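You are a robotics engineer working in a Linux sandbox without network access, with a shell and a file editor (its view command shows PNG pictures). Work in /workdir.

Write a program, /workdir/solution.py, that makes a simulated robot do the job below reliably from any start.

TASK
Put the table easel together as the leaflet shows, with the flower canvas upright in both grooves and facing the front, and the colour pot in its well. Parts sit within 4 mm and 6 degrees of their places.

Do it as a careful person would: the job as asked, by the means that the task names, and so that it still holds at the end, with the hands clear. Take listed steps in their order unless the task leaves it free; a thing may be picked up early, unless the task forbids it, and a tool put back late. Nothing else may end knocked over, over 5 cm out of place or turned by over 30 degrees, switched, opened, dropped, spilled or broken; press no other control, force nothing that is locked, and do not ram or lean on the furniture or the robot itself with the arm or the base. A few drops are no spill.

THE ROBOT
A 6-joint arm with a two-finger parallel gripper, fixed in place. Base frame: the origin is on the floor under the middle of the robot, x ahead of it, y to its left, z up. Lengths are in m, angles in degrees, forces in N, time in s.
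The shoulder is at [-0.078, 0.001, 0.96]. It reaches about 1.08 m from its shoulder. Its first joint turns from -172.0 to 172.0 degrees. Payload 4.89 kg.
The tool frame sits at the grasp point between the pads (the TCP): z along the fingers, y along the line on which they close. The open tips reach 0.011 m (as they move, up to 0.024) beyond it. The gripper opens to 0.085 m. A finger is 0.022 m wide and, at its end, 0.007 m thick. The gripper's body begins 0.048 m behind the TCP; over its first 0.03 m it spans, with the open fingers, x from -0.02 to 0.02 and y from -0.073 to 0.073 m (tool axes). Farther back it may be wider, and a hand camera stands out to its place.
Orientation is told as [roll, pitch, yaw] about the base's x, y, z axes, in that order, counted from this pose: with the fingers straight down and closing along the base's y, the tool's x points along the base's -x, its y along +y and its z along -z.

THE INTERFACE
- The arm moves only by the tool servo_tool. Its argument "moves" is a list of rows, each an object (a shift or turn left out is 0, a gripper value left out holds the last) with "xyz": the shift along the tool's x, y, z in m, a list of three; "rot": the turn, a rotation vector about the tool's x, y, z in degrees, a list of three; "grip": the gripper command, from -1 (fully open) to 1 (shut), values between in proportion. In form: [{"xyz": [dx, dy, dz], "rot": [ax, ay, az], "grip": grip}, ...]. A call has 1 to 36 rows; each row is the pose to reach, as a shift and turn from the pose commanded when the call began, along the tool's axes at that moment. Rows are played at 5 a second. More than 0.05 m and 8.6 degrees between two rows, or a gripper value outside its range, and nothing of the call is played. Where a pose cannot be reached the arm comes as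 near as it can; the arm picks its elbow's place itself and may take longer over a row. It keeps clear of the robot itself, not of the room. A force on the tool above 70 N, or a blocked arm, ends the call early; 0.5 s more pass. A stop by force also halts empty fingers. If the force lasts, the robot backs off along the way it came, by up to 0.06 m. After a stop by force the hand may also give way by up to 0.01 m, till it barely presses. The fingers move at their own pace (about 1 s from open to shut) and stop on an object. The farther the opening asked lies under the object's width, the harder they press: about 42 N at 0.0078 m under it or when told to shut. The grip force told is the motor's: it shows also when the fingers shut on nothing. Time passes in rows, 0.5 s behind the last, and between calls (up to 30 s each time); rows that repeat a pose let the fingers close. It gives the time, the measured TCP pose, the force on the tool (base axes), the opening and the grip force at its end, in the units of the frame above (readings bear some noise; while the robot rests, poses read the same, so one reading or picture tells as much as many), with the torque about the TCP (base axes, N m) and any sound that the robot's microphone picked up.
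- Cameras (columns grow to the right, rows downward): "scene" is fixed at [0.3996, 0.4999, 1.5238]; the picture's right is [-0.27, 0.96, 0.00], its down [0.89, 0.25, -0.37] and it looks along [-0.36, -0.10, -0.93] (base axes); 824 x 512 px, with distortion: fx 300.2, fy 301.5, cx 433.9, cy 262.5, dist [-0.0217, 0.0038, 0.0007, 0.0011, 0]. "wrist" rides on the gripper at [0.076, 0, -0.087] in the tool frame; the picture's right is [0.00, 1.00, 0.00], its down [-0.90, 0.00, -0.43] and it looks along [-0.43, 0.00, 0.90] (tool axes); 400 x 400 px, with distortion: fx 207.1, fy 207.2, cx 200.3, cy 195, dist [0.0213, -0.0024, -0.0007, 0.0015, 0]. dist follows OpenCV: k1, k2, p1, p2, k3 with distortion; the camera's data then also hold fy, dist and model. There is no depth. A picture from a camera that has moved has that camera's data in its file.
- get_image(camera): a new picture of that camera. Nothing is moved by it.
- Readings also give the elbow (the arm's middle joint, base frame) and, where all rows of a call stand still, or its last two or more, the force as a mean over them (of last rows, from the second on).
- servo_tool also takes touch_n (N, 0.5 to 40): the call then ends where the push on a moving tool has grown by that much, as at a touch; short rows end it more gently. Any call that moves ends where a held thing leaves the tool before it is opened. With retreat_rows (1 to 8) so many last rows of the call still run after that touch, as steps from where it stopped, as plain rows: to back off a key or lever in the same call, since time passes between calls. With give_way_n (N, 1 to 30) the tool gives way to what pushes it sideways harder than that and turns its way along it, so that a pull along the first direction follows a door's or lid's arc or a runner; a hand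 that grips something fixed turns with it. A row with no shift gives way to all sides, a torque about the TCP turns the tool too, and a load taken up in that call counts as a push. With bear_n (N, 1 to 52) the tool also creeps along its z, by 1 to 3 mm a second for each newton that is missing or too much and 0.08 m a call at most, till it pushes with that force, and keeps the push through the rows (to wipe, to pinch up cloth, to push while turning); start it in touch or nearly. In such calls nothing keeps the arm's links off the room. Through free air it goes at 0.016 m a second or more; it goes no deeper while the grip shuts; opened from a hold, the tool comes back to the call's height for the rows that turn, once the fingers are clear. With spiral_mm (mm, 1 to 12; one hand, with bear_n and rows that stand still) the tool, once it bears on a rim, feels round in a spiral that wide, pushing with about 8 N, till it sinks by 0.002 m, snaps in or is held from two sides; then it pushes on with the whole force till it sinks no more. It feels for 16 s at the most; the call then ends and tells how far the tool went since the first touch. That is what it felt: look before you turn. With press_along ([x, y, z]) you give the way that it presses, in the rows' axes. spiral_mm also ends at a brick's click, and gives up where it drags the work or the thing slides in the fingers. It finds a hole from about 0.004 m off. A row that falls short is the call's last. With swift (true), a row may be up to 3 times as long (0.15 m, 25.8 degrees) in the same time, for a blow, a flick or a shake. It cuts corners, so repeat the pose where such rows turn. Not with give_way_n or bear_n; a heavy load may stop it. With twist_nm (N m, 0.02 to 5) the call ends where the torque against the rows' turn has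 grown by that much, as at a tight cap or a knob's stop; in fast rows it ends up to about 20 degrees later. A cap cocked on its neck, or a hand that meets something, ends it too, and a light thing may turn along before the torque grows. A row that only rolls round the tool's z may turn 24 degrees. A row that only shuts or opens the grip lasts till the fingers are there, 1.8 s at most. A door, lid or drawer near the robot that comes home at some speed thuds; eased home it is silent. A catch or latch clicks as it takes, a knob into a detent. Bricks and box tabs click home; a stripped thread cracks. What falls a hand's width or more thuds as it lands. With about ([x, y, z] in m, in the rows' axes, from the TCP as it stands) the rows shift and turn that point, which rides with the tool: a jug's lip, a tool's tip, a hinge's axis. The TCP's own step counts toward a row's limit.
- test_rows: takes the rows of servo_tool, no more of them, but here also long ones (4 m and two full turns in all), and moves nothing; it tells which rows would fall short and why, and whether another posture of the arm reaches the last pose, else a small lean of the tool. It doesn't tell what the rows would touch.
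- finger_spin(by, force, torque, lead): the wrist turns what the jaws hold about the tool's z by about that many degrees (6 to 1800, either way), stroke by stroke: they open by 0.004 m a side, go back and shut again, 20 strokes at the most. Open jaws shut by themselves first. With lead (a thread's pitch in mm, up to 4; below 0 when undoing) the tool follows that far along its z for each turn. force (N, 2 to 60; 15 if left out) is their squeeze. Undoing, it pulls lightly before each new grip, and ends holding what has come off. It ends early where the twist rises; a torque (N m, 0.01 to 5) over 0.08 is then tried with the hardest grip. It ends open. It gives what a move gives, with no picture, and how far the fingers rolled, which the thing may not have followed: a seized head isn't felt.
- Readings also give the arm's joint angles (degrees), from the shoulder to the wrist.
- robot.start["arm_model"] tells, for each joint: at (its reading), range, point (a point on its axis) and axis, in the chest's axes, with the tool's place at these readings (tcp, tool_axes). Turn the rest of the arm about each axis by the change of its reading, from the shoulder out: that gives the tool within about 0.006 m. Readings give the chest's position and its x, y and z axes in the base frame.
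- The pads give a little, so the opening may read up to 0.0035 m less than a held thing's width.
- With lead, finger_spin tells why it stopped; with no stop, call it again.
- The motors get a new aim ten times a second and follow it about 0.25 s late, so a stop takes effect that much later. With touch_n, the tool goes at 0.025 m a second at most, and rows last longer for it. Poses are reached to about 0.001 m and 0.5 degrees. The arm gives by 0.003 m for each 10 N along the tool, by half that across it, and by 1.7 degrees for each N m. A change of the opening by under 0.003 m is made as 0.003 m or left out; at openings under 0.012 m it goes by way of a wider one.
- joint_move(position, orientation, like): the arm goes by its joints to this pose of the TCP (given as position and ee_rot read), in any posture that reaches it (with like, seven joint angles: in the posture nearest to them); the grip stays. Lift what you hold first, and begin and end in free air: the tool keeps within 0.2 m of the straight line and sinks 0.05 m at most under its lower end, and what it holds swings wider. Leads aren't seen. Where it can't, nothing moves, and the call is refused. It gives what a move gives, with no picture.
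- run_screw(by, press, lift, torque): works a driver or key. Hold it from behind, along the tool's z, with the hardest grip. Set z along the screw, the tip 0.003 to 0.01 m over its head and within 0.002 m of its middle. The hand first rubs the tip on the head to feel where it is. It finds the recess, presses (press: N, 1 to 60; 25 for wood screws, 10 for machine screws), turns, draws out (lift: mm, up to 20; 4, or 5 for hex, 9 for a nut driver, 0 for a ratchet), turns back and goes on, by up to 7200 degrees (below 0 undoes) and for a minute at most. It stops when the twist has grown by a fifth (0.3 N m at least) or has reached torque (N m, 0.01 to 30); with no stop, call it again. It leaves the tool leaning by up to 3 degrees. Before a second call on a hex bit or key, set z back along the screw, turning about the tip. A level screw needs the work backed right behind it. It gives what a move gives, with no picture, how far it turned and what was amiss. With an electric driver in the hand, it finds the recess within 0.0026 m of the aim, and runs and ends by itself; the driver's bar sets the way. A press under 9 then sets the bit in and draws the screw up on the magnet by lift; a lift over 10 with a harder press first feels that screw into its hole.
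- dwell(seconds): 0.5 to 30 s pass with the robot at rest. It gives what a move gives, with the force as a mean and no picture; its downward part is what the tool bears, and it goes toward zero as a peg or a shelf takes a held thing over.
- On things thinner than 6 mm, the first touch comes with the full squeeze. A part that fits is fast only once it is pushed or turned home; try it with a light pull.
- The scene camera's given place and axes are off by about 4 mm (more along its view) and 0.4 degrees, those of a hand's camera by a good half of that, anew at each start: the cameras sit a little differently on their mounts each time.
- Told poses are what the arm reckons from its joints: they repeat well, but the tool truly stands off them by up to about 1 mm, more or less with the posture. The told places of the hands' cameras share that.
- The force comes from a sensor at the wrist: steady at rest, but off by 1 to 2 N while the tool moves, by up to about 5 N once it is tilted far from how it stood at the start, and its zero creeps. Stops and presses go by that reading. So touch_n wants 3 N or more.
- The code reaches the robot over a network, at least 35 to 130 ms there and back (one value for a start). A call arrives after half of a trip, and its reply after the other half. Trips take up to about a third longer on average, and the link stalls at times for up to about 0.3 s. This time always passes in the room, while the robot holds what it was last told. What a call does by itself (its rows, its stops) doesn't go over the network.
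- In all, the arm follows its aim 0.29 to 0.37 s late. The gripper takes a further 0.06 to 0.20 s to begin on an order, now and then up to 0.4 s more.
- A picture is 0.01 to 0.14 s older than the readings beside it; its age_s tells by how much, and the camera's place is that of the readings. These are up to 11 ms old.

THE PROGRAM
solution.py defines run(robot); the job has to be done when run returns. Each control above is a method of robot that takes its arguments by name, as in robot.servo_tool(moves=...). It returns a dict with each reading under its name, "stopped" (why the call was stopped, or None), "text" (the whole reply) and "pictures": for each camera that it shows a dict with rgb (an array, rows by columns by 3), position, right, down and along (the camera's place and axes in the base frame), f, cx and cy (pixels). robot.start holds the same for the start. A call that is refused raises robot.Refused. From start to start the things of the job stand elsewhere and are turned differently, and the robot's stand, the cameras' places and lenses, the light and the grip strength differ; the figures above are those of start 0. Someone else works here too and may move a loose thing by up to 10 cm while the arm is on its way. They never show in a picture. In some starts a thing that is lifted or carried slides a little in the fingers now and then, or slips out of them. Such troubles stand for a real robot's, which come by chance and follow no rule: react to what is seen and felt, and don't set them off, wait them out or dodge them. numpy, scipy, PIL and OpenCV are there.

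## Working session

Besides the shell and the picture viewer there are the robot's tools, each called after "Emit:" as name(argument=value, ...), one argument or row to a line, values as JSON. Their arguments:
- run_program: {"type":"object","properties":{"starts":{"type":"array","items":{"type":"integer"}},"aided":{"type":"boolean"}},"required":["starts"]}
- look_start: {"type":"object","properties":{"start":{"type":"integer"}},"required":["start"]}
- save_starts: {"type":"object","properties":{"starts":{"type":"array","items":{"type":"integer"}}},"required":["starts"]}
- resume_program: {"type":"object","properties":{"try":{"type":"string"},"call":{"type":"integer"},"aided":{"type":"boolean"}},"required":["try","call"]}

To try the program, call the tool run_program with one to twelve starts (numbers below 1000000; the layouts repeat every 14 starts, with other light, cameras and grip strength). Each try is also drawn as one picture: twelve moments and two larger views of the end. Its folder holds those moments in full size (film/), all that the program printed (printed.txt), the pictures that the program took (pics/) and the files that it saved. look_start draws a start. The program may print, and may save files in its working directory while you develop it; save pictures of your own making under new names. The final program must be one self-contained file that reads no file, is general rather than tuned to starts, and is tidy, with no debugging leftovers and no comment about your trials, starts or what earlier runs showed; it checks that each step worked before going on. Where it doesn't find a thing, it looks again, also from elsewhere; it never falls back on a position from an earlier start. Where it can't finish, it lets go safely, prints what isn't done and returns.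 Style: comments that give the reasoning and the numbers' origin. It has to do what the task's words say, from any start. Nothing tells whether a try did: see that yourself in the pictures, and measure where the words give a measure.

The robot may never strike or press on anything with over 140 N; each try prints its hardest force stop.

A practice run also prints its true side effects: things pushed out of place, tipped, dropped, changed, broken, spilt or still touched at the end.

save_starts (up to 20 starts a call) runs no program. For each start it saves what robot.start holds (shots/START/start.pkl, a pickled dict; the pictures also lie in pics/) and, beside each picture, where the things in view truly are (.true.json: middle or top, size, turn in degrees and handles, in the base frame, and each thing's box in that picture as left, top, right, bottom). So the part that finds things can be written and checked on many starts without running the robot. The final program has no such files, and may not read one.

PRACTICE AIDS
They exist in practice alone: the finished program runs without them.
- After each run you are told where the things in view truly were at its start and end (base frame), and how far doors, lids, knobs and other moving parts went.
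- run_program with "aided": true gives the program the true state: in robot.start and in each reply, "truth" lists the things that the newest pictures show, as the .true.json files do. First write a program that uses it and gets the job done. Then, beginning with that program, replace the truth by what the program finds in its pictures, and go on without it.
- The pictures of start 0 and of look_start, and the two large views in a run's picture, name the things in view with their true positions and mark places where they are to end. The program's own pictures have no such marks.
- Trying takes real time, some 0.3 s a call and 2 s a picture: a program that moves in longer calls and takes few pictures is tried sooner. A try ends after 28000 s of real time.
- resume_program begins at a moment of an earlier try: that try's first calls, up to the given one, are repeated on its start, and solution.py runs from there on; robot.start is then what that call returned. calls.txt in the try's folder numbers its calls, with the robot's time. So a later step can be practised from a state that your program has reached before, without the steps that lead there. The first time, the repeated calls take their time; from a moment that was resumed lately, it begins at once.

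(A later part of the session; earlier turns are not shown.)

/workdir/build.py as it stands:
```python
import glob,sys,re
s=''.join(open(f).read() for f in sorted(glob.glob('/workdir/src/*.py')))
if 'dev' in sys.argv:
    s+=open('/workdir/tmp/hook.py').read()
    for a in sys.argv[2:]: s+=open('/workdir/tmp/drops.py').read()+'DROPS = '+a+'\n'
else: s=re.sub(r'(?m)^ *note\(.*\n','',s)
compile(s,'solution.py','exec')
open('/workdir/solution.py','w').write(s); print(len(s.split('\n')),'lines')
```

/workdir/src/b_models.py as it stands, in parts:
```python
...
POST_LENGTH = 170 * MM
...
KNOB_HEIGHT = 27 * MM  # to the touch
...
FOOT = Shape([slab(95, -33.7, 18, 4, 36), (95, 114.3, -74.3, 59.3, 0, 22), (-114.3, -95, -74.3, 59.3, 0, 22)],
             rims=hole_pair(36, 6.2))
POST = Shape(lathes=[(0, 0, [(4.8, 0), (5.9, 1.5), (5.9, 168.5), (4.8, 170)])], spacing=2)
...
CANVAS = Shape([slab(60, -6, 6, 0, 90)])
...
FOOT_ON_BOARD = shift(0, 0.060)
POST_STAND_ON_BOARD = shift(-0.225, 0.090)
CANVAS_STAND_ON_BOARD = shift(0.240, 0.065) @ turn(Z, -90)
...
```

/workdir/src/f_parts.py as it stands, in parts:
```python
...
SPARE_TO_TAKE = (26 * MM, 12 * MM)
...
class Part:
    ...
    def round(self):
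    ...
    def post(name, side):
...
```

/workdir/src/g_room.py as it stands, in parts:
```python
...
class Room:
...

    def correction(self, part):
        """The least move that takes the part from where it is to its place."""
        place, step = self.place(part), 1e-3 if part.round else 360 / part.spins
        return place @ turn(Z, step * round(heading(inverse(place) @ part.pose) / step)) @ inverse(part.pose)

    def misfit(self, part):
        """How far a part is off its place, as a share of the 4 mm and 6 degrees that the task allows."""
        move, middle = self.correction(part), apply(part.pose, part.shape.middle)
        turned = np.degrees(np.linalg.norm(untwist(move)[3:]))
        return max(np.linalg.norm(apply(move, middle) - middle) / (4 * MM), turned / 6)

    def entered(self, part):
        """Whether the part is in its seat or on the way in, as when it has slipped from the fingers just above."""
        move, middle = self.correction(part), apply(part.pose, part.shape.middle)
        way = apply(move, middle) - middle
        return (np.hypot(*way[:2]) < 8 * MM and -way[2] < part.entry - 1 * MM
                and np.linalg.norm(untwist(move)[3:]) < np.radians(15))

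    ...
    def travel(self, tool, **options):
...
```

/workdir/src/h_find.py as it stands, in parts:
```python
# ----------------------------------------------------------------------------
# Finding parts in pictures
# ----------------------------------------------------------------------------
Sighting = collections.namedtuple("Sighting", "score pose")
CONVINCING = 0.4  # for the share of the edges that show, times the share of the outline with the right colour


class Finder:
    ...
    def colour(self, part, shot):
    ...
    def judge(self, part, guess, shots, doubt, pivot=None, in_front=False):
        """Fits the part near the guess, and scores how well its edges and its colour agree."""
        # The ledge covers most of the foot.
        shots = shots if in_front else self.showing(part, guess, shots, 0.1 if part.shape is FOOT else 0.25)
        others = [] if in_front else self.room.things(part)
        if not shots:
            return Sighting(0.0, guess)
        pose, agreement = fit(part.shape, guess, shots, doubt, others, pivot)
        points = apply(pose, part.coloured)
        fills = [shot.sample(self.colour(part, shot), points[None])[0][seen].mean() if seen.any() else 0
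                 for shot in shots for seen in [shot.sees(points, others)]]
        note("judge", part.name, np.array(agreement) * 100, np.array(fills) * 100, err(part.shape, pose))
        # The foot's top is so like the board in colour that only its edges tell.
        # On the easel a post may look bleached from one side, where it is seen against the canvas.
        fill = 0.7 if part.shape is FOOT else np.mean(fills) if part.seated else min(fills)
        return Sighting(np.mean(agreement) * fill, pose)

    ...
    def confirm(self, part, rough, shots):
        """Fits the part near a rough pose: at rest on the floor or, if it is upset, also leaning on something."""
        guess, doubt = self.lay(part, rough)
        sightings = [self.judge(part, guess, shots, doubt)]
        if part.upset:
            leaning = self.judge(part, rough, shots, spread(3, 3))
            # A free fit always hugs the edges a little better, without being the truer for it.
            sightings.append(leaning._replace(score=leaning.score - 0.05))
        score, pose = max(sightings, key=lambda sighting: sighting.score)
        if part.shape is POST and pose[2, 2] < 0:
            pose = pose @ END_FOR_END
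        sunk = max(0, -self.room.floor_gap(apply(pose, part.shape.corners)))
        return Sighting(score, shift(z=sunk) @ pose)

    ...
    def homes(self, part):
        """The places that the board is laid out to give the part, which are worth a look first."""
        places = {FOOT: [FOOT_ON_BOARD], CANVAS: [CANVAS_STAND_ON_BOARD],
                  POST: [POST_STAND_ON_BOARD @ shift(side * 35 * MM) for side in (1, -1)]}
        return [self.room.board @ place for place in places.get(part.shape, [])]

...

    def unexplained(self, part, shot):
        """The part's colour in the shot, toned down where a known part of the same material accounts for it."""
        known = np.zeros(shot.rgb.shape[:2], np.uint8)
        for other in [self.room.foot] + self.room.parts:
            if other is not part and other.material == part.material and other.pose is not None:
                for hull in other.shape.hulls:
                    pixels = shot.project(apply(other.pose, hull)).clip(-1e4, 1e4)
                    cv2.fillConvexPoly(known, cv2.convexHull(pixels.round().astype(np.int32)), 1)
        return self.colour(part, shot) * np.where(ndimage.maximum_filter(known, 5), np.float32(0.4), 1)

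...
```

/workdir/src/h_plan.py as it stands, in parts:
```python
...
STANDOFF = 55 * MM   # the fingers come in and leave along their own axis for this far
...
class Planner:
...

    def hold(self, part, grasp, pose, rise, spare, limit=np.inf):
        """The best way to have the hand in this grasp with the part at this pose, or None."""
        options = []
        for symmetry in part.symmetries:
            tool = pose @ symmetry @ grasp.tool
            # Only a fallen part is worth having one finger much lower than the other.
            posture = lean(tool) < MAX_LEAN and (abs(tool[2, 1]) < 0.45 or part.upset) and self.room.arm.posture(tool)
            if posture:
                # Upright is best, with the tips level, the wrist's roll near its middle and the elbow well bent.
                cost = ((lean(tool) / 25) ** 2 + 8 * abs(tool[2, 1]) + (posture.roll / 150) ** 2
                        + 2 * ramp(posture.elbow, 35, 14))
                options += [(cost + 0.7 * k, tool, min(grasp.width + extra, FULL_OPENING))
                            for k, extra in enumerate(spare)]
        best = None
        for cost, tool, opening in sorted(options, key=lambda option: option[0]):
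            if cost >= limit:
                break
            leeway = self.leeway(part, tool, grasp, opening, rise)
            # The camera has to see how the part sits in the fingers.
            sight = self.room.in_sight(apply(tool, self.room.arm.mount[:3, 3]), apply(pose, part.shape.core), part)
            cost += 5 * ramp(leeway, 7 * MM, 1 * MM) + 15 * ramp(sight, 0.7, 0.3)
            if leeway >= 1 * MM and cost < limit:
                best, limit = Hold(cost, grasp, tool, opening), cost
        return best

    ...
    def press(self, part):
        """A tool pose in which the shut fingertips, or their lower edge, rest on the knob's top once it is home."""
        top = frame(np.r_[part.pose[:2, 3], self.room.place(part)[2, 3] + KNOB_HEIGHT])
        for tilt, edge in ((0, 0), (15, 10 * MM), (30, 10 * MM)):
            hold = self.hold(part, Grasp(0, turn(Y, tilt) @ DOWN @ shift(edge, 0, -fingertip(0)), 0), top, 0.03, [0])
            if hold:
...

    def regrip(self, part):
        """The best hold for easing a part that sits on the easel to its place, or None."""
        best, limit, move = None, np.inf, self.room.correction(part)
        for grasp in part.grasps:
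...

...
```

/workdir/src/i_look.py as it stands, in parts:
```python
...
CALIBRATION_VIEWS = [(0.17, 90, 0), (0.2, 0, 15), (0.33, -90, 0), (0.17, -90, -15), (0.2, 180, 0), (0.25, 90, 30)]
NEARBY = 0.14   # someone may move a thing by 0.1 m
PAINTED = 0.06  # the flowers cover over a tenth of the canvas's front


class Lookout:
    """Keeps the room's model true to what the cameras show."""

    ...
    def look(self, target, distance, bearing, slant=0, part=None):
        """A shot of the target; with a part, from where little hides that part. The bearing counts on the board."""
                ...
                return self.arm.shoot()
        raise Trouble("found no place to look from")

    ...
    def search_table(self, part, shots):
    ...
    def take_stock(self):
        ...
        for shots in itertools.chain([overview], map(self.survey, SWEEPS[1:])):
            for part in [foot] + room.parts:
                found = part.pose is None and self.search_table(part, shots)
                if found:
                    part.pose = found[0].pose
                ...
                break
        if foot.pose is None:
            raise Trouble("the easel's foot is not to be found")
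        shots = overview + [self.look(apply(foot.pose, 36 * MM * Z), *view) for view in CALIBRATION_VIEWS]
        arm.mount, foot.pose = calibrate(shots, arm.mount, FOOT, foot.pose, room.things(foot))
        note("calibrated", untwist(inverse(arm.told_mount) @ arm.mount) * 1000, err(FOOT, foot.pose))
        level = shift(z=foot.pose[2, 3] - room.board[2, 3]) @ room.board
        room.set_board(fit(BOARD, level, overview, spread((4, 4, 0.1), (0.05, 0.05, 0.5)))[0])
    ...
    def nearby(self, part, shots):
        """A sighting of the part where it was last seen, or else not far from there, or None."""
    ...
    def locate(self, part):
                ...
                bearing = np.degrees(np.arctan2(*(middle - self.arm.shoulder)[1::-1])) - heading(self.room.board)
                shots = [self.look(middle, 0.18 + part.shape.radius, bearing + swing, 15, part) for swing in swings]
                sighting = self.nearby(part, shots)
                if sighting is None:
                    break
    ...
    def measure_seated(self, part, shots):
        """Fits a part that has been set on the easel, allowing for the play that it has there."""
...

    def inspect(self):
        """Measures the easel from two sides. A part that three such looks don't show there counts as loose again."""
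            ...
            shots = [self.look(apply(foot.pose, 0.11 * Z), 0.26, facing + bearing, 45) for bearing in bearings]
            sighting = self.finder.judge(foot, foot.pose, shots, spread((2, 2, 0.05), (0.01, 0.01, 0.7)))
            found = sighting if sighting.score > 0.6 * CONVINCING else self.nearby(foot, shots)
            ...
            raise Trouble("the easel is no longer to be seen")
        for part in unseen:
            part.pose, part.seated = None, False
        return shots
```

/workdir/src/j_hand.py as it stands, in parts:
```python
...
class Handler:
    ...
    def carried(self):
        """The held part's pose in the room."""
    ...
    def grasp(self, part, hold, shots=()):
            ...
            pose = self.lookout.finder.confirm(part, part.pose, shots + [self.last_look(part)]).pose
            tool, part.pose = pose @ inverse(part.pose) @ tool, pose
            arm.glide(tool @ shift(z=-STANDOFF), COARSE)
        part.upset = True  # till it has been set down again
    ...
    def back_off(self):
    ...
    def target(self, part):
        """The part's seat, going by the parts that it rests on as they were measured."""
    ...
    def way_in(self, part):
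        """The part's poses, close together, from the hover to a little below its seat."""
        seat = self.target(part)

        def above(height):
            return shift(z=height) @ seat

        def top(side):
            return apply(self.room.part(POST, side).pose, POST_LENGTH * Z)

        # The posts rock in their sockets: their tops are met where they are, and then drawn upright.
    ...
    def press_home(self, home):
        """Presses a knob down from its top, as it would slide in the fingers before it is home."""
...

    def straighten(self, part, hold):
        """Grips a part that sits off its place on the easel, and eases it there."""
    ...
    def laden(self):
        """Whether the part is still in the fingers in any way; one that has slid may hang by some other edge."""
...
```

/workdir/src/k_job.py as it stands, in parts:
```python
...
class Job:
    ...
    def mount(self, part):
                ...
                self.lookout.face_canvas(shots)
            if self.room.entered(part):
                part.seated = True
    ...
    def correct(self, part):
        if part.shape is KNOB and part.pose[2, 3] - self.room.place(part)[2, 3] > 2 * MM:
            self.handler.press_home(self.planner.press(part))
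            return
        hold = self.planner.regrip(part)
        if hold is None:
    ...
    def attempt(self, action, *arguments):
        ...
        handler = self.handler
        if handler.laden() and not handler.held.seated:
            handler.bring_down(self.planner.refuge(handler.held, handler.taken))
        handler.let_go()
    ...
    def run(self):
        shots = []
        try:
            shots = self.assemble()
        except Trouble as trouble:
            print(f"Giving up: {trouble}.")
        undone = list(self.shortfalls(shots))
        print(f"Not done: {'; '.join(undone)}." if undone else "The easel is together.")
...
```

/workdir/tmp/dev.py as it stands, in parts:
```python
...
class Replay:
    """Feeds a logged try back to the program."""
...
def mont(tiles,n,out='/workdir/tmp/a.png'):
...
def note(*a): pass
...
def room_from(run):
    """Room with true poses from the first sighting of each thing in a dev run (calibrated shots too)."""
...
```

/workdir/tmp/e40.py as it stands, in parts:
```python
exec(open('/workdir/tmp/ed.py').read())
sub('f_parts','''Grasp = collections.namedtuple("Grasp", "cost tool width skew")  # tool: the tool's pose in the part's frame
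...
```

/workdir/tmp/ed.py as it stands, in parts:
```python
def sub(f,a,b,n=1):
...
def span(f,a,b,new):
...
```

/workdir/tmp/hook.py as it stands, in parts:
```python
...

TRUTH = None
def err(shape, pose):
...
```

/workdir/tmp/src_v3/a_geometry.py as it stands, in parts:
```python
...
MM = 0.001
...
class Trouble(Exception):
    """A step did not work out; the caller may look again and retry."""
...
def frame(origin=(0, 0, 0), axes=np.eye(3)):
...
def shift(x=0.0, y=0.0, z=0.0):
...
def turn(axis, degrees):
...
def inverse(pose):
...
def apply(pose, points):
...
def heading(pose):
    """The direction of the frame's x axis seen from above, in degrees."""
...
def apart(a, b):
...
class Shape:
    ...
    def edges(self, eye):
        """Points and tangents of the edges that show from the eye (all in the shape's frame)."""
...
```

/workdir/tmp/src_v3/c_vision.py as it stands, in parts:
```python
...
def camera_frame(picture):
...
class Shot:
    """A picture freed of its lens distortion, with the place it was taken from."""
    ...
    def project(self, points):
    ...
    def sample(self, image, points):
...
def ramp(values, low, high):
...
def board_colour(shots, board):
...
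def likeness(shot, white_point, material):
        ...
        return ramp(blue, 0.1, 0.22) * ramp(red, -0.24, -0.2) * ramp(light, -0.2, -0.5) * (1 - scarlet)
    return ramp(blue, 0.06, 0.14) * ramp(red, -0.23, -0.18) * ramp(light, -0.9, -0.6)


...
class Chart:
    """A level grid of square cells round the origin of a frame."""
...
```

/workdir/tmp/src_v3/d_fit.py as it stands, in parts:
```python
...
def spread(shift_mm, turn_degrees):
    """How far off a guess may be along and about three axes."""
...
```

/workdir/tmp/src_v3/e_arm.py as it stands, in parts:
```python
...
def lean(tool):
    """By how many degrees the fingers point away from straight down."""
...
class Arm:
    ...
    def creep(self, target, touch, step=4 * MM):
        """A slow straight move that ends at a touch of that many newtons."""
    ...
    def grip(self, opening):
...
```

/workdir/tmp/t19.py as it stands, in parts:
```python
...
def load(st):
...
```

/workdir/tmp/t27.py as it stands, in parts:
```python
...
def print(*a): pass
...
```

```bash
cd /workdir && sed -n 95,215p src/a_geometry.py; cat tmp/ed.py
```

```text
    def __init__(self, boxes=(), lathes=(), rims=(), spacing=3.0):
        self.boxes = np.array(boxes, float).reshape(-1, 3, 2) * MM
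        self.lathes = [(np.array([x, y, 0.0]) * MM, np.array(outline, float) * MM) for x, y, outline in lathes]
        self.rims = np.array(rims, float).reshape(-1, 4) * MM
        self.spacing = spacing * MM
        self.sharp = self._sharp_edges()
        self.hulls = [np.array(list(itertools.product(*box))) for box in self.boxes]
        self.hulls += [np.vstack([self._ring(centre + z * Z, r, 16)[0] for r, z in outline])
                       for centre, outline in self.lathes]
        self.corners = np.vstack(self.hulls)
        self.middle = (self.corners.min(0) + self.corners.max(0)) / 2
        self.radius = np.linalg.norm(self.corners - self.middle, axis=1).max()

    def skin(self):
        """Points all over the surface, 7 mm apart at most."""
        def marks(low, high):
            return np.linspace(low, high, int(np.ceil((high - low) / (7 * MM))) + 1)

        found = []
        for box in self.boxes:
            grid = np.stack(np.meshgrid(*(marks(*span) for span in box)), -1).reshape(-1, 3)
            found.append(grid[np.isclose(grid[:, :, None], box).any((1, 2))])
        for centre, outline in self.lathes:
            radius = outline[:, 0].max()
            found += [self._ring(centre + z * Z, radius, max(12, int(radius / MM)))[0]
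                      for z in marks(outline[0, 1], outline[-1, 1])]
        points = np.vstack(found)
        return points[self.distance(points) > -0.1 * MM]

    def core(self):
        """Points well inside the shape: wherever they are seen from, the picture has the shape's colour."""
        points = np.random.default_rng(0).uniform(self.corners.min(0), self.corners.max(0), (4000, 3))
        return points[self.distance(points) < -2 * MM][:200]

    def resting(self, up):
        """The pose in which the shape stands on the origin with this axis of its own upward."""
        pose = frame(axes=Rotation.align_vectors([Z], [up])[0].as_matrix())
        return shift(*-apply(pose, self.middle)[:2], -apply(pose, self.corners)[:, 2].min()) @ pose

    def _ring(self, centre, radius, count=None):
        count = count or max(24, int(2 * np.pi * radius / self.spacing))
        phi = np.arange(count) * 2 * np.pi / count
        outward = np.c_[np.cos(phi), np.sin(phi), 0 * phi]
        return centre + radius * outward, np.cross(Z, outward)

    def _sharp_edges(self):
        """Points and tangents along the rims and along those box edges that are no flat seams."""
        found = [np.zeros((2, 0, 3))] + [self._ring(rim[:3], rim[3]) for rim in self.rims]
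        for box, k in itertools.product(self.boxes, range(3)):
            i, j = (k + 1) % 3, (k + 2) % 3
            count = max(1, round((box[k, 1] - box[k, 0]) / self.spacing))
            for a, b in itertools.product(box[i], box[j]):
                points = np.zeros((count, 3))
                points[:, i], points[:, j] = a, b
                points[:, k] = box[k, 0] + (np.arange(count) + 0.5) / count * (box[k, 1] - box[k, 0])
                # At a true edge one or three of the four quadrants round it are solid.
                solid = sum(self.distance(points + 0.1 * MM * (u * np.eye(3)[i] + v * np.eye(3)[j])) < 0
                            for u in (-1, 1) for v in (-1, 1))
                points = points[solid % 2 == 1]
                found.append((points, np.tile(np.eye(3)[k], (len(points), 1))))
        return [np.vstack(column) for column in zip(*found)]

    def _turned_edges(self, centre, outline, eye):
        """Where a lathe turns away from the eye, and its sharp circles that face the eye."""
        profile = np.vstack([[0, outline[0, 1]], outline, [0, outline[-1, 1]]])
        normals = unit(np.diff(profile, axis=0) @ [[0, -1], [1, 0]])
        eye = eye - centre
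        for k, (r, z) in enumerate(outline):
            points, tangents = self._ring(z * Z, r)
            radial = np.cross(tangents, Z) @ eye - r
            below, above = (n[0] * radial + n[1] * (eye[2] - z) > 0 for n in normals[k:k + 2])
            keep = below | above if normals[k] @ normals[k + 1] < 0.6 else below ^ above
            yield centre + points[keep], tangents[keep]
        for (r0, z0), (r1, z1), n in zip(outline, outline[1:], normals[1:]):
            cosine = (r0 - n[1] * (eye[2] - z0) / max(n[0], 1e-6)) / max(np.hypot(*eye[:2]), 1e-6)
            if abs(cosine) < 1:
                for phi in np.arctan2(eye[1], eye[0]) + np.arccos(cosine) * np.array([-1, 1]):
                    outward = np.array([np.cos(phi), np.sin(phi), 0])
                    start, run = r0 * outward + z0 * Z, (r1 - r0) * outward + (z1 - z0) * Z
                    count = max(1, round(np.linalg.norm(run) / self.spacing))
                    yield (centre + start + np.outer((np.arange(count) + 0.5) / count, run),
                           np.tile(unit(run), (count, 1)))

    def edges(self, eye):
        """Points and tangents of the edges that show from the eye (all in the shape's frame)."""
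        points, tangents = self.sharp
        facing = self.distance(points + 0.5 * MM * unit(eye - points)) > -0.01 * MM
        found = [(points[facing], tangents[facing])]
        for centre, outline in self.lathes:
            found += self._turned_edges(centre, outline, eye)
        points, tangents = (np.vstack(column) for column in zip(*found))
        seen = ~self.hides(points, eye, boxes_only=True)
        return points[seen], tangents[seen]

    def hides(self, points, eye, margin=-0.05 * MM, boxes_only=False):
        """Which of the points lie behind this shape, grown by the margin, as seen from the eye."""
        def blocks(box, points):
            rays = eye - points + 1e-12
            a, b = (box[:, 0] - margin - points) / rays, (box[:, 1] + margin - points) / rays
            enter, leave = np.minimum(a, b).max(1), np.maximum(a, b).min(1)
            return (enter < leave) & (leave > 0) & (enter < 1)

        hidden = blocks(np.c_[self.corners.min(0), self.corners.max(0)], points)
        hulls, doubtful = self.hulls[:len(self.boxes) if boxes_only else None], points[hidden]
        hidden[hidden] = np.any([blocks(np.c_[hull.min(0), hull.max(0)], doubtful) for hull in hulls], axis=0)
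        return hidden

    def distance(self, points):
        """From each point to the shape, negative inside; lathes count as their enclosing cylinders."""
        nearest = np.full(points.shape[:-1], np.inf)
        gaps = [np.maximum(box[:, 0] - points, points - box[:, 1]) for box in self.boxes]
        for centre, outline in self.lathes:
            radial = np.linalg.norm((points - centre)[..., :2], axis=-1) - outline[:, 0].max()
            axial = np.maximum(outline[0, 1] - points[..., 2], points[..., 2] - outline[-1, 1])
            gaps.append(np.stack([radial, axial], -1))
        for gap in gaps:
            nearest = np.minimum(nearest, np.linalg.norm(np.maximum(gap, 0), axis=-1) + np.minimum(gap.max(-1), 0))
        return nearest
def sub(f,a,b,n=1):
    s=open('/workdir/src/'+f.removesuffix('.py')+'.py').read()
    assert s.count(a)==n,(f,a,s.count(a))
    open('/workdir/src/'+f.removesuffix('.py')+'.py','w').write(s.replace(a,b))
def span(f,a,b,new):
    s=open('/workdir/src/'+f.removesuffix('.py')+'.py').read();i=s.index(a);j=s.index(b,i) if b else len(s)
    open('/workdir/src/'+f.removesuffix('.py')+'.py','w').write(s[:i]+new+s[j:])
```

```bash
cd /workdir && cat > tmp/e41.py <<'EOF'
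exec(open('/workdir/tmp/ed.py').read())
sub('c_vision','''    return ramp(blue, 0.06, 0.14) * ramp(red, -0.23, -0.18) * ramp(light, -0.9, -0.6)
''','''    # Where a lamp has driven the picture's red to its limit, the canvas looks less red than it is.
    reddish = np.maximum(ramp(red, -0.23, -0.18), ramp(shot.rgb[..., 0], 225, 245))
    return ramp(blue, 0.06, 0.14) * reddish * ramp(light, -0.9, -0.6)


def edge_field(shot):
    """The picture's edges as vectors at twice their angle, so that edges of one direction add up and clutter cancels."""
    grey = shot.rgb.mean(2)
    down, right = np.gradient(grey) / (grey + 60)
    twice, clearness = 2 * np.arctan2(right, -down), np.pad(ramp(np.hypot(down, right), 0.015, 0.06)[5:-5, 5:-5], 5)
    return cv2.GaussianBlur(np.dstack([clearness * np.cos(twice), clearness * np.sin(twice)]), (0, 0), 2)
''')
sub('h_find','''        fill = 0.7 if part.shape is FOOT else np.mean(fills) if part.seated else min(fills)
''','''        fill = 0.8 if part.shape is FOOT else max(np.mean(fills), 0.3) if part.seated else min(fills)
''')
sub('h_find','''        # On the easel a post may look bleached from one side, where it is seen against the canvas.
''','''        # A part on the easel may look bleached, from one side or under a lamp; very good edges make up for that.
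''')
sub('h_find','''        if part.shape is POST and pose[2, 2] < 0:''','''        if part.shape is POST and pose[2, 2] < -0.5:''')
sub('h_find','''        places = {FOOT: [FOOT_ON_BOARD], CANVAS: [CANVAS_STAND_ON_BOARD],
                  POST: [POST_STAND_ON_BOARD @ shift(side * 35 * MM) for side in (1, -1)]}
''','''        places = {CANVAS: [CANVAS_STAND_ON_BOARD], POST: [POST_STAND_ON_BOARD @ shift(x * MM) for x in (35, -35)]}
''')
sub('h_find','''    def unexplained(self, part, shot):''','''    def find_foot(self, around, shots):
        """The best sighting of the foot near a pose. It is sought by its edges, as it is nearly the board's colour."""
        chart, fields = Chart(around, NEARBY, NEARBY, 4 * MM), [edge_field(shot) for shot in shots]
        offsets, yaws = (chart.points - around[:3, 3]).reshape(-1, 1, 3), np.arange(-36, 37, 3)

        def merit(pose, shot, field):
            points, tangents = (column[::6] for column in FOOT.edges(apply(inverse(pose), shot.eye)))
            run = shot.project(apply(pose, points + MM * tangents)) - shot.project(apply(pose, points))
            twice = 2 * np.arctan2(run[:, 1], run[:, 0])
            return (shot.sample(field, apply(pose, points) + offsets) * np.c_[np.cos(twice), np.sin(twice)]).mean((1, 2))

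        merits = np.array([sum(merit(around @ turn(Z, yaw), *view) for view in zip(shots, fields)) for yaw in yaws])
        merits = merits.reshape(-1, *chart.points.shape[:2])
        peaks = chart.peaks(merits.max(0), yaws[merits.argmax(0)], 4, 10 * MM)
        return max((self.confirm(self.room.foot, guess, shots) for _, guess in peaks), key=lambda seen: seen.score)

    def unexplained(self, part, shot):''')
sub('h_find','''CONVINCING = 0.4  # for the share of the edges that show, times the share of the outline with the right colour
''','''CONVINCING = 0.4  # for the share of the edges that show, times the share of the outline with the right colour
NEARBY = 0.14     # someone may move a thing by 0.1 m
''')
sub('i_look','''NEARBY = 0.14   # someone may move a thing by 0.1 m
''','')
sub('i_look','''            for part in [foot] + room.parts:
                found = part.pose is None and self.search_table(part, shots)
''','''            if foot.pose is None:
                score, pose = self.finder.find_foot(room.board @ FOOT_ON_BOARD, shots)
                foot.pose = pose if score > CONVINCING else None
            for part in room.parts:
                found = part.pose is None and self.search_table(part, shots)
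''')
span('i_look','''            sighting = self.finder.judge(foot, foot.pose''','''        for part in unseen:
            part.pose, part.seated''','''            found = self.finder.judge(foot, foot.pose, shots, spread((2, 2, 0.05), (0.01, 0.01, 0.7)))
            if found.score < 1.3 * CONVINCING:  # pushed by a little, it would still agree with half of its edges
                pushed = self.finder.find_foot(foot.pose, shots)
                found = pushed if pushed.score > found.score + 0.04 else found
            if found.score < 0.8 * CONVINCING:
                continue
            moved, foot.pose = found.pose @ inverse(foot.pose), found.pose
            for part in room.parts:
                if part.seated:
                    part.pose = moved @ part.pose
            for part in list(unseen):
                seen = self.measure_seated(part, shots)
                if seen.score > 0.6 * CONVINCING:
                    part.pose = seen.pose
                    unseen.remove(part)
                    note("misfit", part.name, "%.2f" % room.misfit(part), (inverse(room.place(part)) @ part.pose @ frame(part.shape.middle))[:3, 3] * 1000 - part.shape.middle * 1000)
            if not unseen:
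                return shots
        if found.score < 0.8 * CONVINCING:
            raise Trouble("the easel is no longer to be seen")
''')
sub('i_look','''                shots = [self.look(middle, 0.18 + part.shape.radius, bearing + swing, 15, part) for swing in swings]
                sighting = self.nearby(part, shots)
''','''                shots = []
                for swing in swings:
                    with contextlib.suppress(OutOfView):
                        shots.append(self.look(middle, 0.18 + part.shape.radius, bearing + swing, 15, part))
                sighting = self.nearby(part, shots) if len(shots) > 1 else None
''')
sub('i_look','''raise Trouble("found no place to look from")''','''raise OutOfView("found no place to look from")''')
sub('i_look','''class Lookout:''','''class OutOfView(Trouble):
    """The hand camera can't be brought to bear on a place."""


class Lookout:''')
sub('g_room','''    def entered(self, part):
        """Whether the part is in its seat or on the way in, as when it has slipped from the fingers just above."""
        move, middle = self.correction(part), apply(part.pose, part.shape.middle)
''','''    def entered(self, part, pose):
        """Whether the part would be in its seat or on the way in at this pose."""
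        move, middle = self.correction(part, pose), apply(pose, part.shape.middle)
''')
sub('g_room','''    def correction(self, part):
        """The least move that takes the part from where it is to its place."""
        place, step = self.place(part), 1e-3 if part.round else 360 / part.spins
        return place @ turn(Z, step * round(heading(inverse(place) @ part.pose) / step)) @ inverse(part.pose)
''','''    def correction(self, part, pose):
        """The least move that takes the part from this pose to its place."""
        place, step = self.place(part), 1e-3 if part.round else 360 / part.spins
        return place @ turn(Z, step * round(heading(inverse(place) @ pose) / step)) @ inverse(pose)
''')
sub('g_room','self.correction(part), apply(part.pose','self.correction(part, part.pose), apply(part.pose')
sub('h_plan','self.room.correction(part)','self.room.correction(part, part.pose)')
sub('j_hand','self.room.correction(part)','self.room.correction(part, part.pose)')
sub('k_job','self.room.entered(part):','self.room.entered(part, part.pose):')
sub('k_job','''        if handler.laden() and not handler.held.seated:
''','''        # What is on its way in is let go there. Hanging askew, it would pull the posts out with it.
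        if handler.laden() and not self.room.entered(handler.held, handler.carried()):
''')
sub('j_hand','''            tool, part.pose = pose @ inverse(part.pose) @ tool, pose
            arm.glide''','''            mended = pose @ inverse(part.pose) @ tool
            if apart(mended, tool) > 6 * MM or np.abs(mended - tool)[:3, :3].max() > 0.15:  # more than was planned for
                raise Trouble(f"the {part.name} does not lie as it seemed to")
            tool, part.pose = mended, pose
            arm.glide''')
# knob
sub('h_plan','''    def hold(self, part, grasp, pose, rise, spare, limit=np.inf):
        """The best way to have the hand in this grasp with the part at this pose, or None."""
        options = []
        for symmetry in part.symmetries:
''','''    def hold(self, part, grasp, pose, rise, spare, limit=np.inf, symmetries=None):
        """The best way to have the hand in this grasp with the part at this pose, or None."""
        options = []
        for symmetry in symmetries or part.symmetries:
''')
sub('h_plan','''        top = frame(np.r_[part.pose[:2, 3], self.room.place(part)[2, 3] + KNOB_HEIGHT])
''','''        top = frame(np.r_[self.room.post_top(part.side)[:2], self.room.place(part)[2, 3] + KNOB_HEIGHT])
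''')
sub('h_plan','''    def regrip(self, part):''','''    def squaring(self, part):
        """A hold on a knob that sits on its post, with the fingers closing the way that it leans, or None."""
        top = self.room.post_top(part.side)
        leaning = apply(part.pose, part.shape.middle) - top
        upright = frame(np.r_[top[:2], part.pose[2, 3]]) @ turn(Z, np.degrees(np.arctan2(-leaning[0], leaning[1])))
        spins = [turn(Z, half + off) for half in (0, 180) for off in (0, 15, -15)]
        holds = (self.hold(part, grasp, upright, 0, SPARE_TO_TAKE, symmetries=spins)
                 for grasp in sorted(part.grasps, key=lambda grasp: grasp.cost + lean(grasp.tool) / 25))
        return next(filter(None, holds), None)

    def regrip(self, part):''')
sub('g_room','''    def correction(self, part, pose):''','''    def post_top(self, side):
        return apply(self.part(POST, side).pose, POST_LENGTH * Z)

    def correction(self, part, pose):''')
sub('j_hand','''        seat = self.target(part)

        def above(height):
            return shift(z=height) @ seat

        def top(side):
            return apply(self.room.part(POST, side).pose, POST_LENGTH * Z)
''','''        seat, top = self.target(part), self.room.post_top

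        def above(height):
            return shift(z=height) @ seat
''')
sub('j_hand','''    def straighten(self, part, hold):''','''    def square_up(self, hold):
        """Shuts the flat pads on a cocked knob, which sets it upright on its post."""
        self.arm.grip(hold.opening)
        self.room.travel(hold.tool @ shift(z=-STANDOFF))
        if not self.arm.creep(hold.tool, 5):
            self.arm.grip(0)
            self.arm.grip(hold.opening)
        self.back_off()

    def straighten(self, part, hold):''')
sub('k_job','''            self.handler.press_home(self.planner.press(part))
            return
''','''            hold = self.planner.squaring(part)  # pressing would only jam a knob that sits cocked
            if hold:
                self.handler.square_up(hold)
            self.handler.press_home(self.planner.press(part))
            return
''')
EOF
python3 tmp/e41.py && cat > tmp/t43.py <<'EOF'
exec(open('/workdir/tmp/dev.py').read())
def show(s): print('  %.2f'%s.score, apply(s.pose,[0,-.0075,.018])*1000, '%.1f'%heading(s.pose))
arm,room,S=room_from('024_start111')
F=Finder(room,board_colour(S[2:5],room.board))
for a in (37,39,41,58,60,62):
    t=time.time();show(F.find_foot(room.foot.pose,S[a-1:a+1]));print(time.time()-t)
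rng=np.random.default_rng(0)
for r in sorted(glob.glob('/workdir/runs/02[34]_*')):
    arm,room,S=room_from(r.split('/')[-1]);F=Finder(room,board_colour(S[2:5],room.board))
    home=room.foot.pose;room.foot.pose=None;out=[]
    for sh in (S[2:5],S[-2:]):
        s=F.find_foot(home@shift(*rng.uniform(-.1,.1,2))@turn(Z,rng.uniform(-25,25)),sh)
        out.append('%.2f off %.1f mm %.1f deg'%(s.score,apart(s.pose,home)*1000,heading(inverse(home)@s.pose)))
    print(r[-8:],out)
EOF
python3 tmp/t43.py
```

```text
  0.67 [575.544 442.423 766.841] -44.0
1.7373270988464355
  0.64 [575.82  442.328 766.945] -44.1
1.6624538898468018
  0.67 [575.796 442.609 767.044] -44.0
1.7147178649902344
  0.66 [540.29  473.563 766.945] -51.9
1.7371187210083008
  0.67 [540.879 473.43  767.271] -51.9
1.5745797157287598
  0.66 [540.092 473.358 767.239] -51.9
1.7867729663848877
start100 ['0.73 off 0.4 mm -0.0 deg', '0.54 off 0.5 mm 0.2 deg']
start101 ['0.71 off 0.5 mm 0.0 deg', '0.48 off 0.8 mm 0.1 deg']
start102 ['0.70 off 0.6 mm 0.0 deg', '0.45 off 1.0 mm 0.3 deg']
start103 ['0.71 off 0.6 mm 0.0 deg', '0.52 off 7.0 mm 0.8 deg']
start104 ['0.73 off 0.6 mm -0.1 deg', '0.47 off 8.0 mm 0.5 deg']
start105 ['0.70 off 0.8 mm -0.0 deg', '0.54 off 5.5 mm -0.7 deg']
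start106 ['0.72 off 0.4 mm 0.0 deg', '0.65 off 0.3 mm 0.1 deg']
start106 ['0.72 off 0.5 mm -0.0 deg', '0.50 off 7.1 mm 0.5 deg']
start107 ['0.72 off 0.4 mm 0.1 deg', '0.48 off 6.0 mm 0.2 deg']
start108 ['0.67 off 0.5 mm -0.0 deg', '0.36 off 27.8 mm -0.3 deg']
start109 ['0.72 off 0.6 mm 0.1 deg', '0.51 off 7.5 mm 0.7 deg']
start110 ['0.70 off 0.5 mm -0.1 deg', '0.48 off 7.0 mm 0.9 deg']
start111 ['0.72 off 0.5 mm -0.0 deg', '0.64 off 52.5 mm -7.0 deg']
start112 ['0.69 off 0.5 mm -0.1 deg', '0.51 off 5.3 mm 0.2 deg']
start113 ['0.70 off 0.5 mm -0.1 deg', '0.49 off 0.3 mm 0.0 deg']
start114 ['0.69 off 0.5 mm -0.1 deg', '0.47 off 6.8 mm 0.5 deg']
start115 ['0.68 off 0.4 mm 0.3 deg', '0.44 off 6.1 mm -0.3 deg']
```

```bash
cd /workdir && cat > tmp/e42.py <<'EOF'
exec(open('/workdir/tmp/ed.py').read())
span('i_look','''    def inspect(self):''',None,'''    def sight_easel(self, near, shots):
        """Sightings of the foot and of each part on it, with the easel taken to stand near this pose."""
        room, foot = self.room, self.room.foot
        room.move_easel(near)
        sighting = self.finder.judge(foot, near, shots, spread((2, 2, 0.05), (0.01, 0.01, 0.7)))
        room.move_easel(sighting.pose)
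        return {foot: sighting} | {part: self.measure_seated(part, shots) for part in room.parts if part.seated}

    def measure_easel(self, shots):
        """Sightings of the foot and of each part on it, also if the easel has been pushed."""
        foot = self.room.foot
        sightings = self.sight_easel(foot.pose, shots)
        if sightings[foot].score < 1.3 * CONVINCING:  # some way off, half of its edges would still agree
            pushed = self.sight_easel(self.finder.find_foot(foot.pose, shots).pose, shots)
            sightings = max(sightings, pushed, key=lambda found: sum(seen.score for seen in found.values()))
            self.room.move_easel(sightings[foot].pose)
        return sightings

    def inspect(self):
        """Measures the easel from two sides. A part that three such looks don't show there counts as loose again."""
        room, foot = self.room, self.room.foot
        unseen = [foot] + [part for part in room.parts if part.seated]
        for bearings in ((55, 125), (35, 145), (75, 105)):
            facing = heading(inverse(room.board) @ foot.pose)
            shots = [self.look(apply(foot.pose, 0.11 * Z), 0.26, facing + bearing, 45) for bearing in bearings]
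            for part, seen in self.measure_easel(shots).items():
                if part in unseen and seen.score > (0.8 if part is foot else 0.6) * CONVINCING:
                    part.pose = seen.pose
                    unseen.remove(part)
                    note("misfit", part.name, "%.2f" % room.misfit(part), (inverse(room.place(part)) @ part.pose @ frame(part.shape.middle))[:3, 3] * 1000 - part.shape.middle * 1000)
            if not unseen:
                return shots
        if foot in unseen:
            raise Trouble("the easel is no longer to be seen")
        for part in unseen:
            part.pose, part.seated = None, False
        return shots
''')
sub('g_room','''    def post_top(self, side):''','''    def move_easel(self, pose):
        """Puts the foot at this pose, with all that sits on it."""
        move = pose @ inverse(self.foot.pose)
        for part in [self.foot] + [part for part in self.parts if part.seated]:
            part.pose = move @ part.pose

    def post_top(self, side):''')
EOF
python3 tmp/e42.py && cat > tmp/replay.py <<'EOF'
# usage: replay.py RUN  -> feeds the log to the current source, writes tmp/replay_RUN.txt
exec(open('/workdir/tmp/dev.py').read())
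run_=sys.argv[1];out=open(f'/workdir/tmp/replay_{run_}.txt','w')
h=open('/workdir/tmp/hook.py').read();exec(h[h.index('TRUTH = None'):])
np.set_printoptions(precision=1, suppress=True, linewidth=200)
def note(*a): print(*a,file=out,flush=True)
R=Replay(run_)
try: Job(R).run()
except (StopIteration,RuntimeError) as e: print(run_,e,R.k,len(R.log))
EOF
(python3 tmp/replay.py 024_start108 & python3 tmp/replay.py 024_start107; wait); grep -E "misfit|judge foot" tmp/replay_024_start108.txt | tail -32
```

```text
Trouble: the arm fell short.
024_start107 diverged at 173: servo_tool vs get_image 173 444
Trouble: the arm fell short.
024_start108 diverged at 155: servo_tool vs get_image 155 268
judge foot [63.  81.4 49.7] [47.1 50.  51.8] at [547.6 635.7 768.8] tilt 0.1 yaw 0.1
judge foot [38.5 28.4 28.1] [17.3 21.2 44.1] at [547.3 583.3 768.4] tilt 0.3 yaw -0.1
judge foot [36.4 38.9 30.8] [22.5 25.5 19.4] at [547.5 687.9 768.4] tilt 0.1 yaw -0.1
judge foot [41.1 42.6 29.7] [2.3 1.1 0.8] at [557.3 758.  766.2] tilt 9.4 yaw -1.9
judge foot [75.4 64.9] [55.7 55.3] at [546.5 638.4 766.2] tilt 0.1 yaw 0.0
misfit foot 0.00 [ 0. -0. -0.]
misfit right post 0.27 [-0.9 -0.5  0.3]
judge foot [75.7 63.9] [57.5 57.3] at [546.4 638.6 766.2] tilt 0.1 yaw 0.0
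misfit foot 0.00 [ 0. -0. -0.]
misfit right post 0.34 [-1.1 -0.7  0.3]
misfit left post 0.18 [-0.7  0.1  0.1]
judge foot [64.  60.2] [63.4 58.8] at [546.2 638.8 766.2] tilt 0.1 yaw -0.1
judge foot [64.4 59.8] [62.1 58.7] at [546.1 638.7 766.2] tilt 0.1 yaw -0.2
judge foot [38.8 41.5] [67.1 72.3] at [545.4 615.2 766.2] tilt 0.1 yaw 2.2
judge foot [47.6 52.1] [8.8 4.5] at [546.5 722.1 766.7] tilt 0.1 yaw -0.2
judge foot [42.8 44. ] [57.4 57.6] at [543.5 654.4 766. ] tilt 0.3 yaw 2.1
judge foot [65.3 60.6] [62.8 59.3] at [546.1 638.6 766.4] tilt 0.1 yaw -0.2
misfit foot 0.00 [ 0. -0. -0.]
misfit right post 0.10 [ 0.3 -0.3 -0. ]
misfit left post 0.13 [ 0.5  0.1 -0. ]
misfit ledge 0.27 [1.  0.3 0.2]
judge foot [57.4 62.7] [63.5 60.1] at [546.3 638.4 766.4] tilt 0.1 yaw -0.3
judge foot [58.7 63.8] [64.  60.1] at [546.4 638.6 766.1] tilt 0.0 yaw -0.2
judge foot [43.7 45.2] [72.2 74.7] at [546.4 615.9 765.9] tilt 0.1 yaw -0.6
judge foot [34.1 45.9] [48.1 29.6] at [546.6 688.9 766.2] tilt 0.1 yaw 0.2
judge foot [38.2 23.7] [58.3 65.3] at [526.3 615.6 766.8] tilt 0.0 yaw -0.7
judge foot [59.  62.5] [64.  60.1] at [546.3 638.5 766.2] tilt 0.0 yaw -0.2
misfit foot 0.00 [ 0. -0. -0.]
misfit right post 0.10 [-0.2 -0.3  0.1]
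misfit left post 0.10 [ 0.1 -0.1  0.4]
misfit ledge 0.26 [0.7 0.2 0.7]
misfit canvas 0.19 [-0.4 -0.3 -0.5]
```

```bash
cd /workdir && python3 build.py dev && cp -r src tmp/src_v4
```

```text
2081 lines
```

Emit:
save_starts(
  starts=[200,201,202,203,204,205,206,207,208,209,210,211,212,213,214,215,216,217,218,219],
)

```text
shots/200: start.pkl, pics/000_scene.true.json, pics/000_wrist.true.json
shots/201: start.pkl, pics/000_scene.true.json, pics/000_wrist.true.json
shots/202: start.pkl, pics/000_scene.true.json, pics/000_wrist.true.json
shots/203: start.pkl, pics/000_scene.true.json, pics/000_wrist.true.json
shots/204: start.pkl, pics/000_scene.true.json, pics/000_wrist.true.json
shots/205: start.pkl, pics/000_scene.true.json, pics/000_wrist.true.json
shots/206: start.pkl, pics/000_scene.true.json, pics/000_wrist.true.json
shots/207: start.pkl, pics/000_scene.true.json, pics/000_wrist.true.json
shots/208: start.pkl, pics/000_scene.true.json, pics/000_wrist.true.json
shots/209: start.pkl, pics/000_scene.true.json, pics/000_wrist.true.json
shots/210: start.pkl, pics/000_scene.true.json, pics/000_wrist.true.json
shots/211: start.pkl, pics/000_scene.true.json, pics/000_wrist.true.json
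shots/212: start.pkl, pics/000_scene.true.json, pics/000_wrist.true.json
shots/213: start.pkl, pics/000_scene.true.json, pics/000_wrist.true.json
shots/214: start.pkl, pics/000_scene.true.json, pics/000_wrist.true.json
shots/215: start.pkl, pics/000_scene.true.json, pics/000_wrist.true.json
shots/216: start.pkl, pics/000_scene.true.json, pics/000_wrist.true.json
shots/217: start.pkl, pics/000_scene.true.json, pics/000_wrist.true.json
shots/218: start.pkl, pics/000_scene.true.json, pics/000_wrist.true.json
shots/219: start.pkl, pics/000_scene.true.json, pics/000_wrist.true.json
```

Emit:
save_starts(
  starts=[220,221,222,223,224,225,226,227,228,229,230,231,232,233,234,235,236,237,238,239],
)

```text
shots/220: start.pkl, pics/000_scene.true.json, pics/000_wrist.true.json
shots/221: start.pkl, pics/000_scene.true.json, pics/000_wrist.true.json
shots/222: start.pkl, pics/000_scene.true.json, pics/000_wrist.true.json
shots/223: start.pkl, pics/000_scene.true.json, pics/000_wrist.true.json
shots/224: start.pkl, pics/000_scene.true.json, pics/000_wrist.true.json
shots/225: start.pkl, pics/000_scene.true.json, pics/000_wrist.true.json
shots/226: start.pkl, pics/000_scene.true.json, pics/000_wrist.true.json
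shots/227: start.pkl, pics/000_scene.true.json, pics/000_wrist.true.json
shots/228: start.pkl, pics/000_scene.true.json, pics/000_wrist.true.json
shots/229: start.pkl, pics/000_scene.true.json, pics/000_wrist.true.json
shots/230: start.pkl, pics/000_scene.true.json, pics/000_wrist.true.json
shots/231: start.pkl, pics/000_scene.true.json, pics/000_wrist.true.json
shots/232: start.pkl, pics/000_scene.true.json, pics/000_wrist.true.json
shots/233: start.pkl, pics/000_scene.true.json, pics/000_wrist.true.json
shots/234: start.pkl, pics/000_scene.true.json, pics/000_wrist.true.json
shots/235: start.pkl, pics/000_scene.true.json, pics/000_wrist.true.json
shots/236: start.pkl, pics/000_scene.true.json, pics/000_wrist.true.json
shots/237: start.pkl, pics/000_scene.true.json, pics/000_wrist.true.json
shots/238: start.pkl, pics/000_scene.true.json, pics/000_wrist.true.json
shots/239: start.pkl, pics/000_scene.true.json, pics/000_wrist.true.json
```

Emit:
save_starts(
  starts=[240,241,242,243,244,245,246,247,248,249,250,251,252,253,254,255,256,257,258,259],
)

```text
shots/240: start.pkl, pics/000_scene.true.json, pics/000_wrist.true.json
shots/241: start.pkl, pics/000_scene.true.json, pics/000_wrist.true.json
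shots/242: start.pkl, pics/000_scene.true.json, pics/000_wrist.true.json
shots/243: start.pkl, pics/000_scene.true.json, pics/000_wrist.true.json
shots/244: start.pkl, pics/000_scene.true.json, pics/000_wrist.true.json
shots/245: start.pkl, pics/000_scene.true.json, pics/000_wrist.true.json
shots/246: start.pkl, pics/000_scene.true.json, pics/000_wrist.true.json
shots/247: start.pkl, pics/000_scene.true.json, pics/000_wrist.true.json
shots/248: start.pkl, pics/000_scene.true.json, pics/000_wrist.true.json
shots/249: start.pkl, pics/000_scene.true.json, pics/000_wrist.true.json
shots/250: start.pkl, pics/000_scene.true.json, pics/000_wrist.true.json
shots/251: start.pkl, pics/000_scene.true.json, pics/000_wrist.true.json
shots/252: start.pkl, pics/000_scene.true.json, pics/000_wrist.true.json
shots/253: start.pkl, pics/000_scene.true.json, pics/000_wrist.true.json
shots/254: start.pkl, pics/000_scene.true.json, pics/000_wrist.true.json
shots/255: start.pkl, pics/000_scene.true.json, pics/000_wrist.true.json
shots/256: start.pkl, pics/000_scene.true.json, pics/000_wrist.true.json
shots/257: start.pkl, pics/000_scene.true.json, pics/000_wrist.true.json
shots/258: start.pkl, pics/000_scene.true.json, pics/000_wrist.true.json
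shots/259: start.pkl, pics/000_scene.true.json, pics/000_wrist.true.json
```

```bash
cd /workdir && cat > tmp/t44.py <<'EOF'
exec(open('/workdir/tmp/dev.py').read())
B=[(.545,.587),(.495,.437),(.445,.587),(.445,.637),(.545,.537),(.445,.487),(.495,.487),(.495,.487),(.545,.487),(.595,.537),(.545,.587),(.545,.537),(.495,.537),(.553,.419)]
t=[]
for n in range(200,260):
    st=pickle.load(open(f'/workdir/shots/{n}/start.pkl','rb'));p=st['pictures']['scene'];s=Shot(p,camera_frame(p))
    u=s.project(np.array([*B[n%14],.78])).astype(int);im=np.pad(np.asarray(p['rgb'])[...,::-1].astype(np.uint8),((90,90),(110,110),(0,0)))[u[1]:u[1]+180,u[0]:u[0]+220]
    im=cv2.resize(im,(160,131));cv2.putText(im,str(n),(2,12),0,.45,(0,0,255),1);t.append(im)
mont(t,10)
EOF
python3 tmp/t44.py
```

```text
(no output)
```

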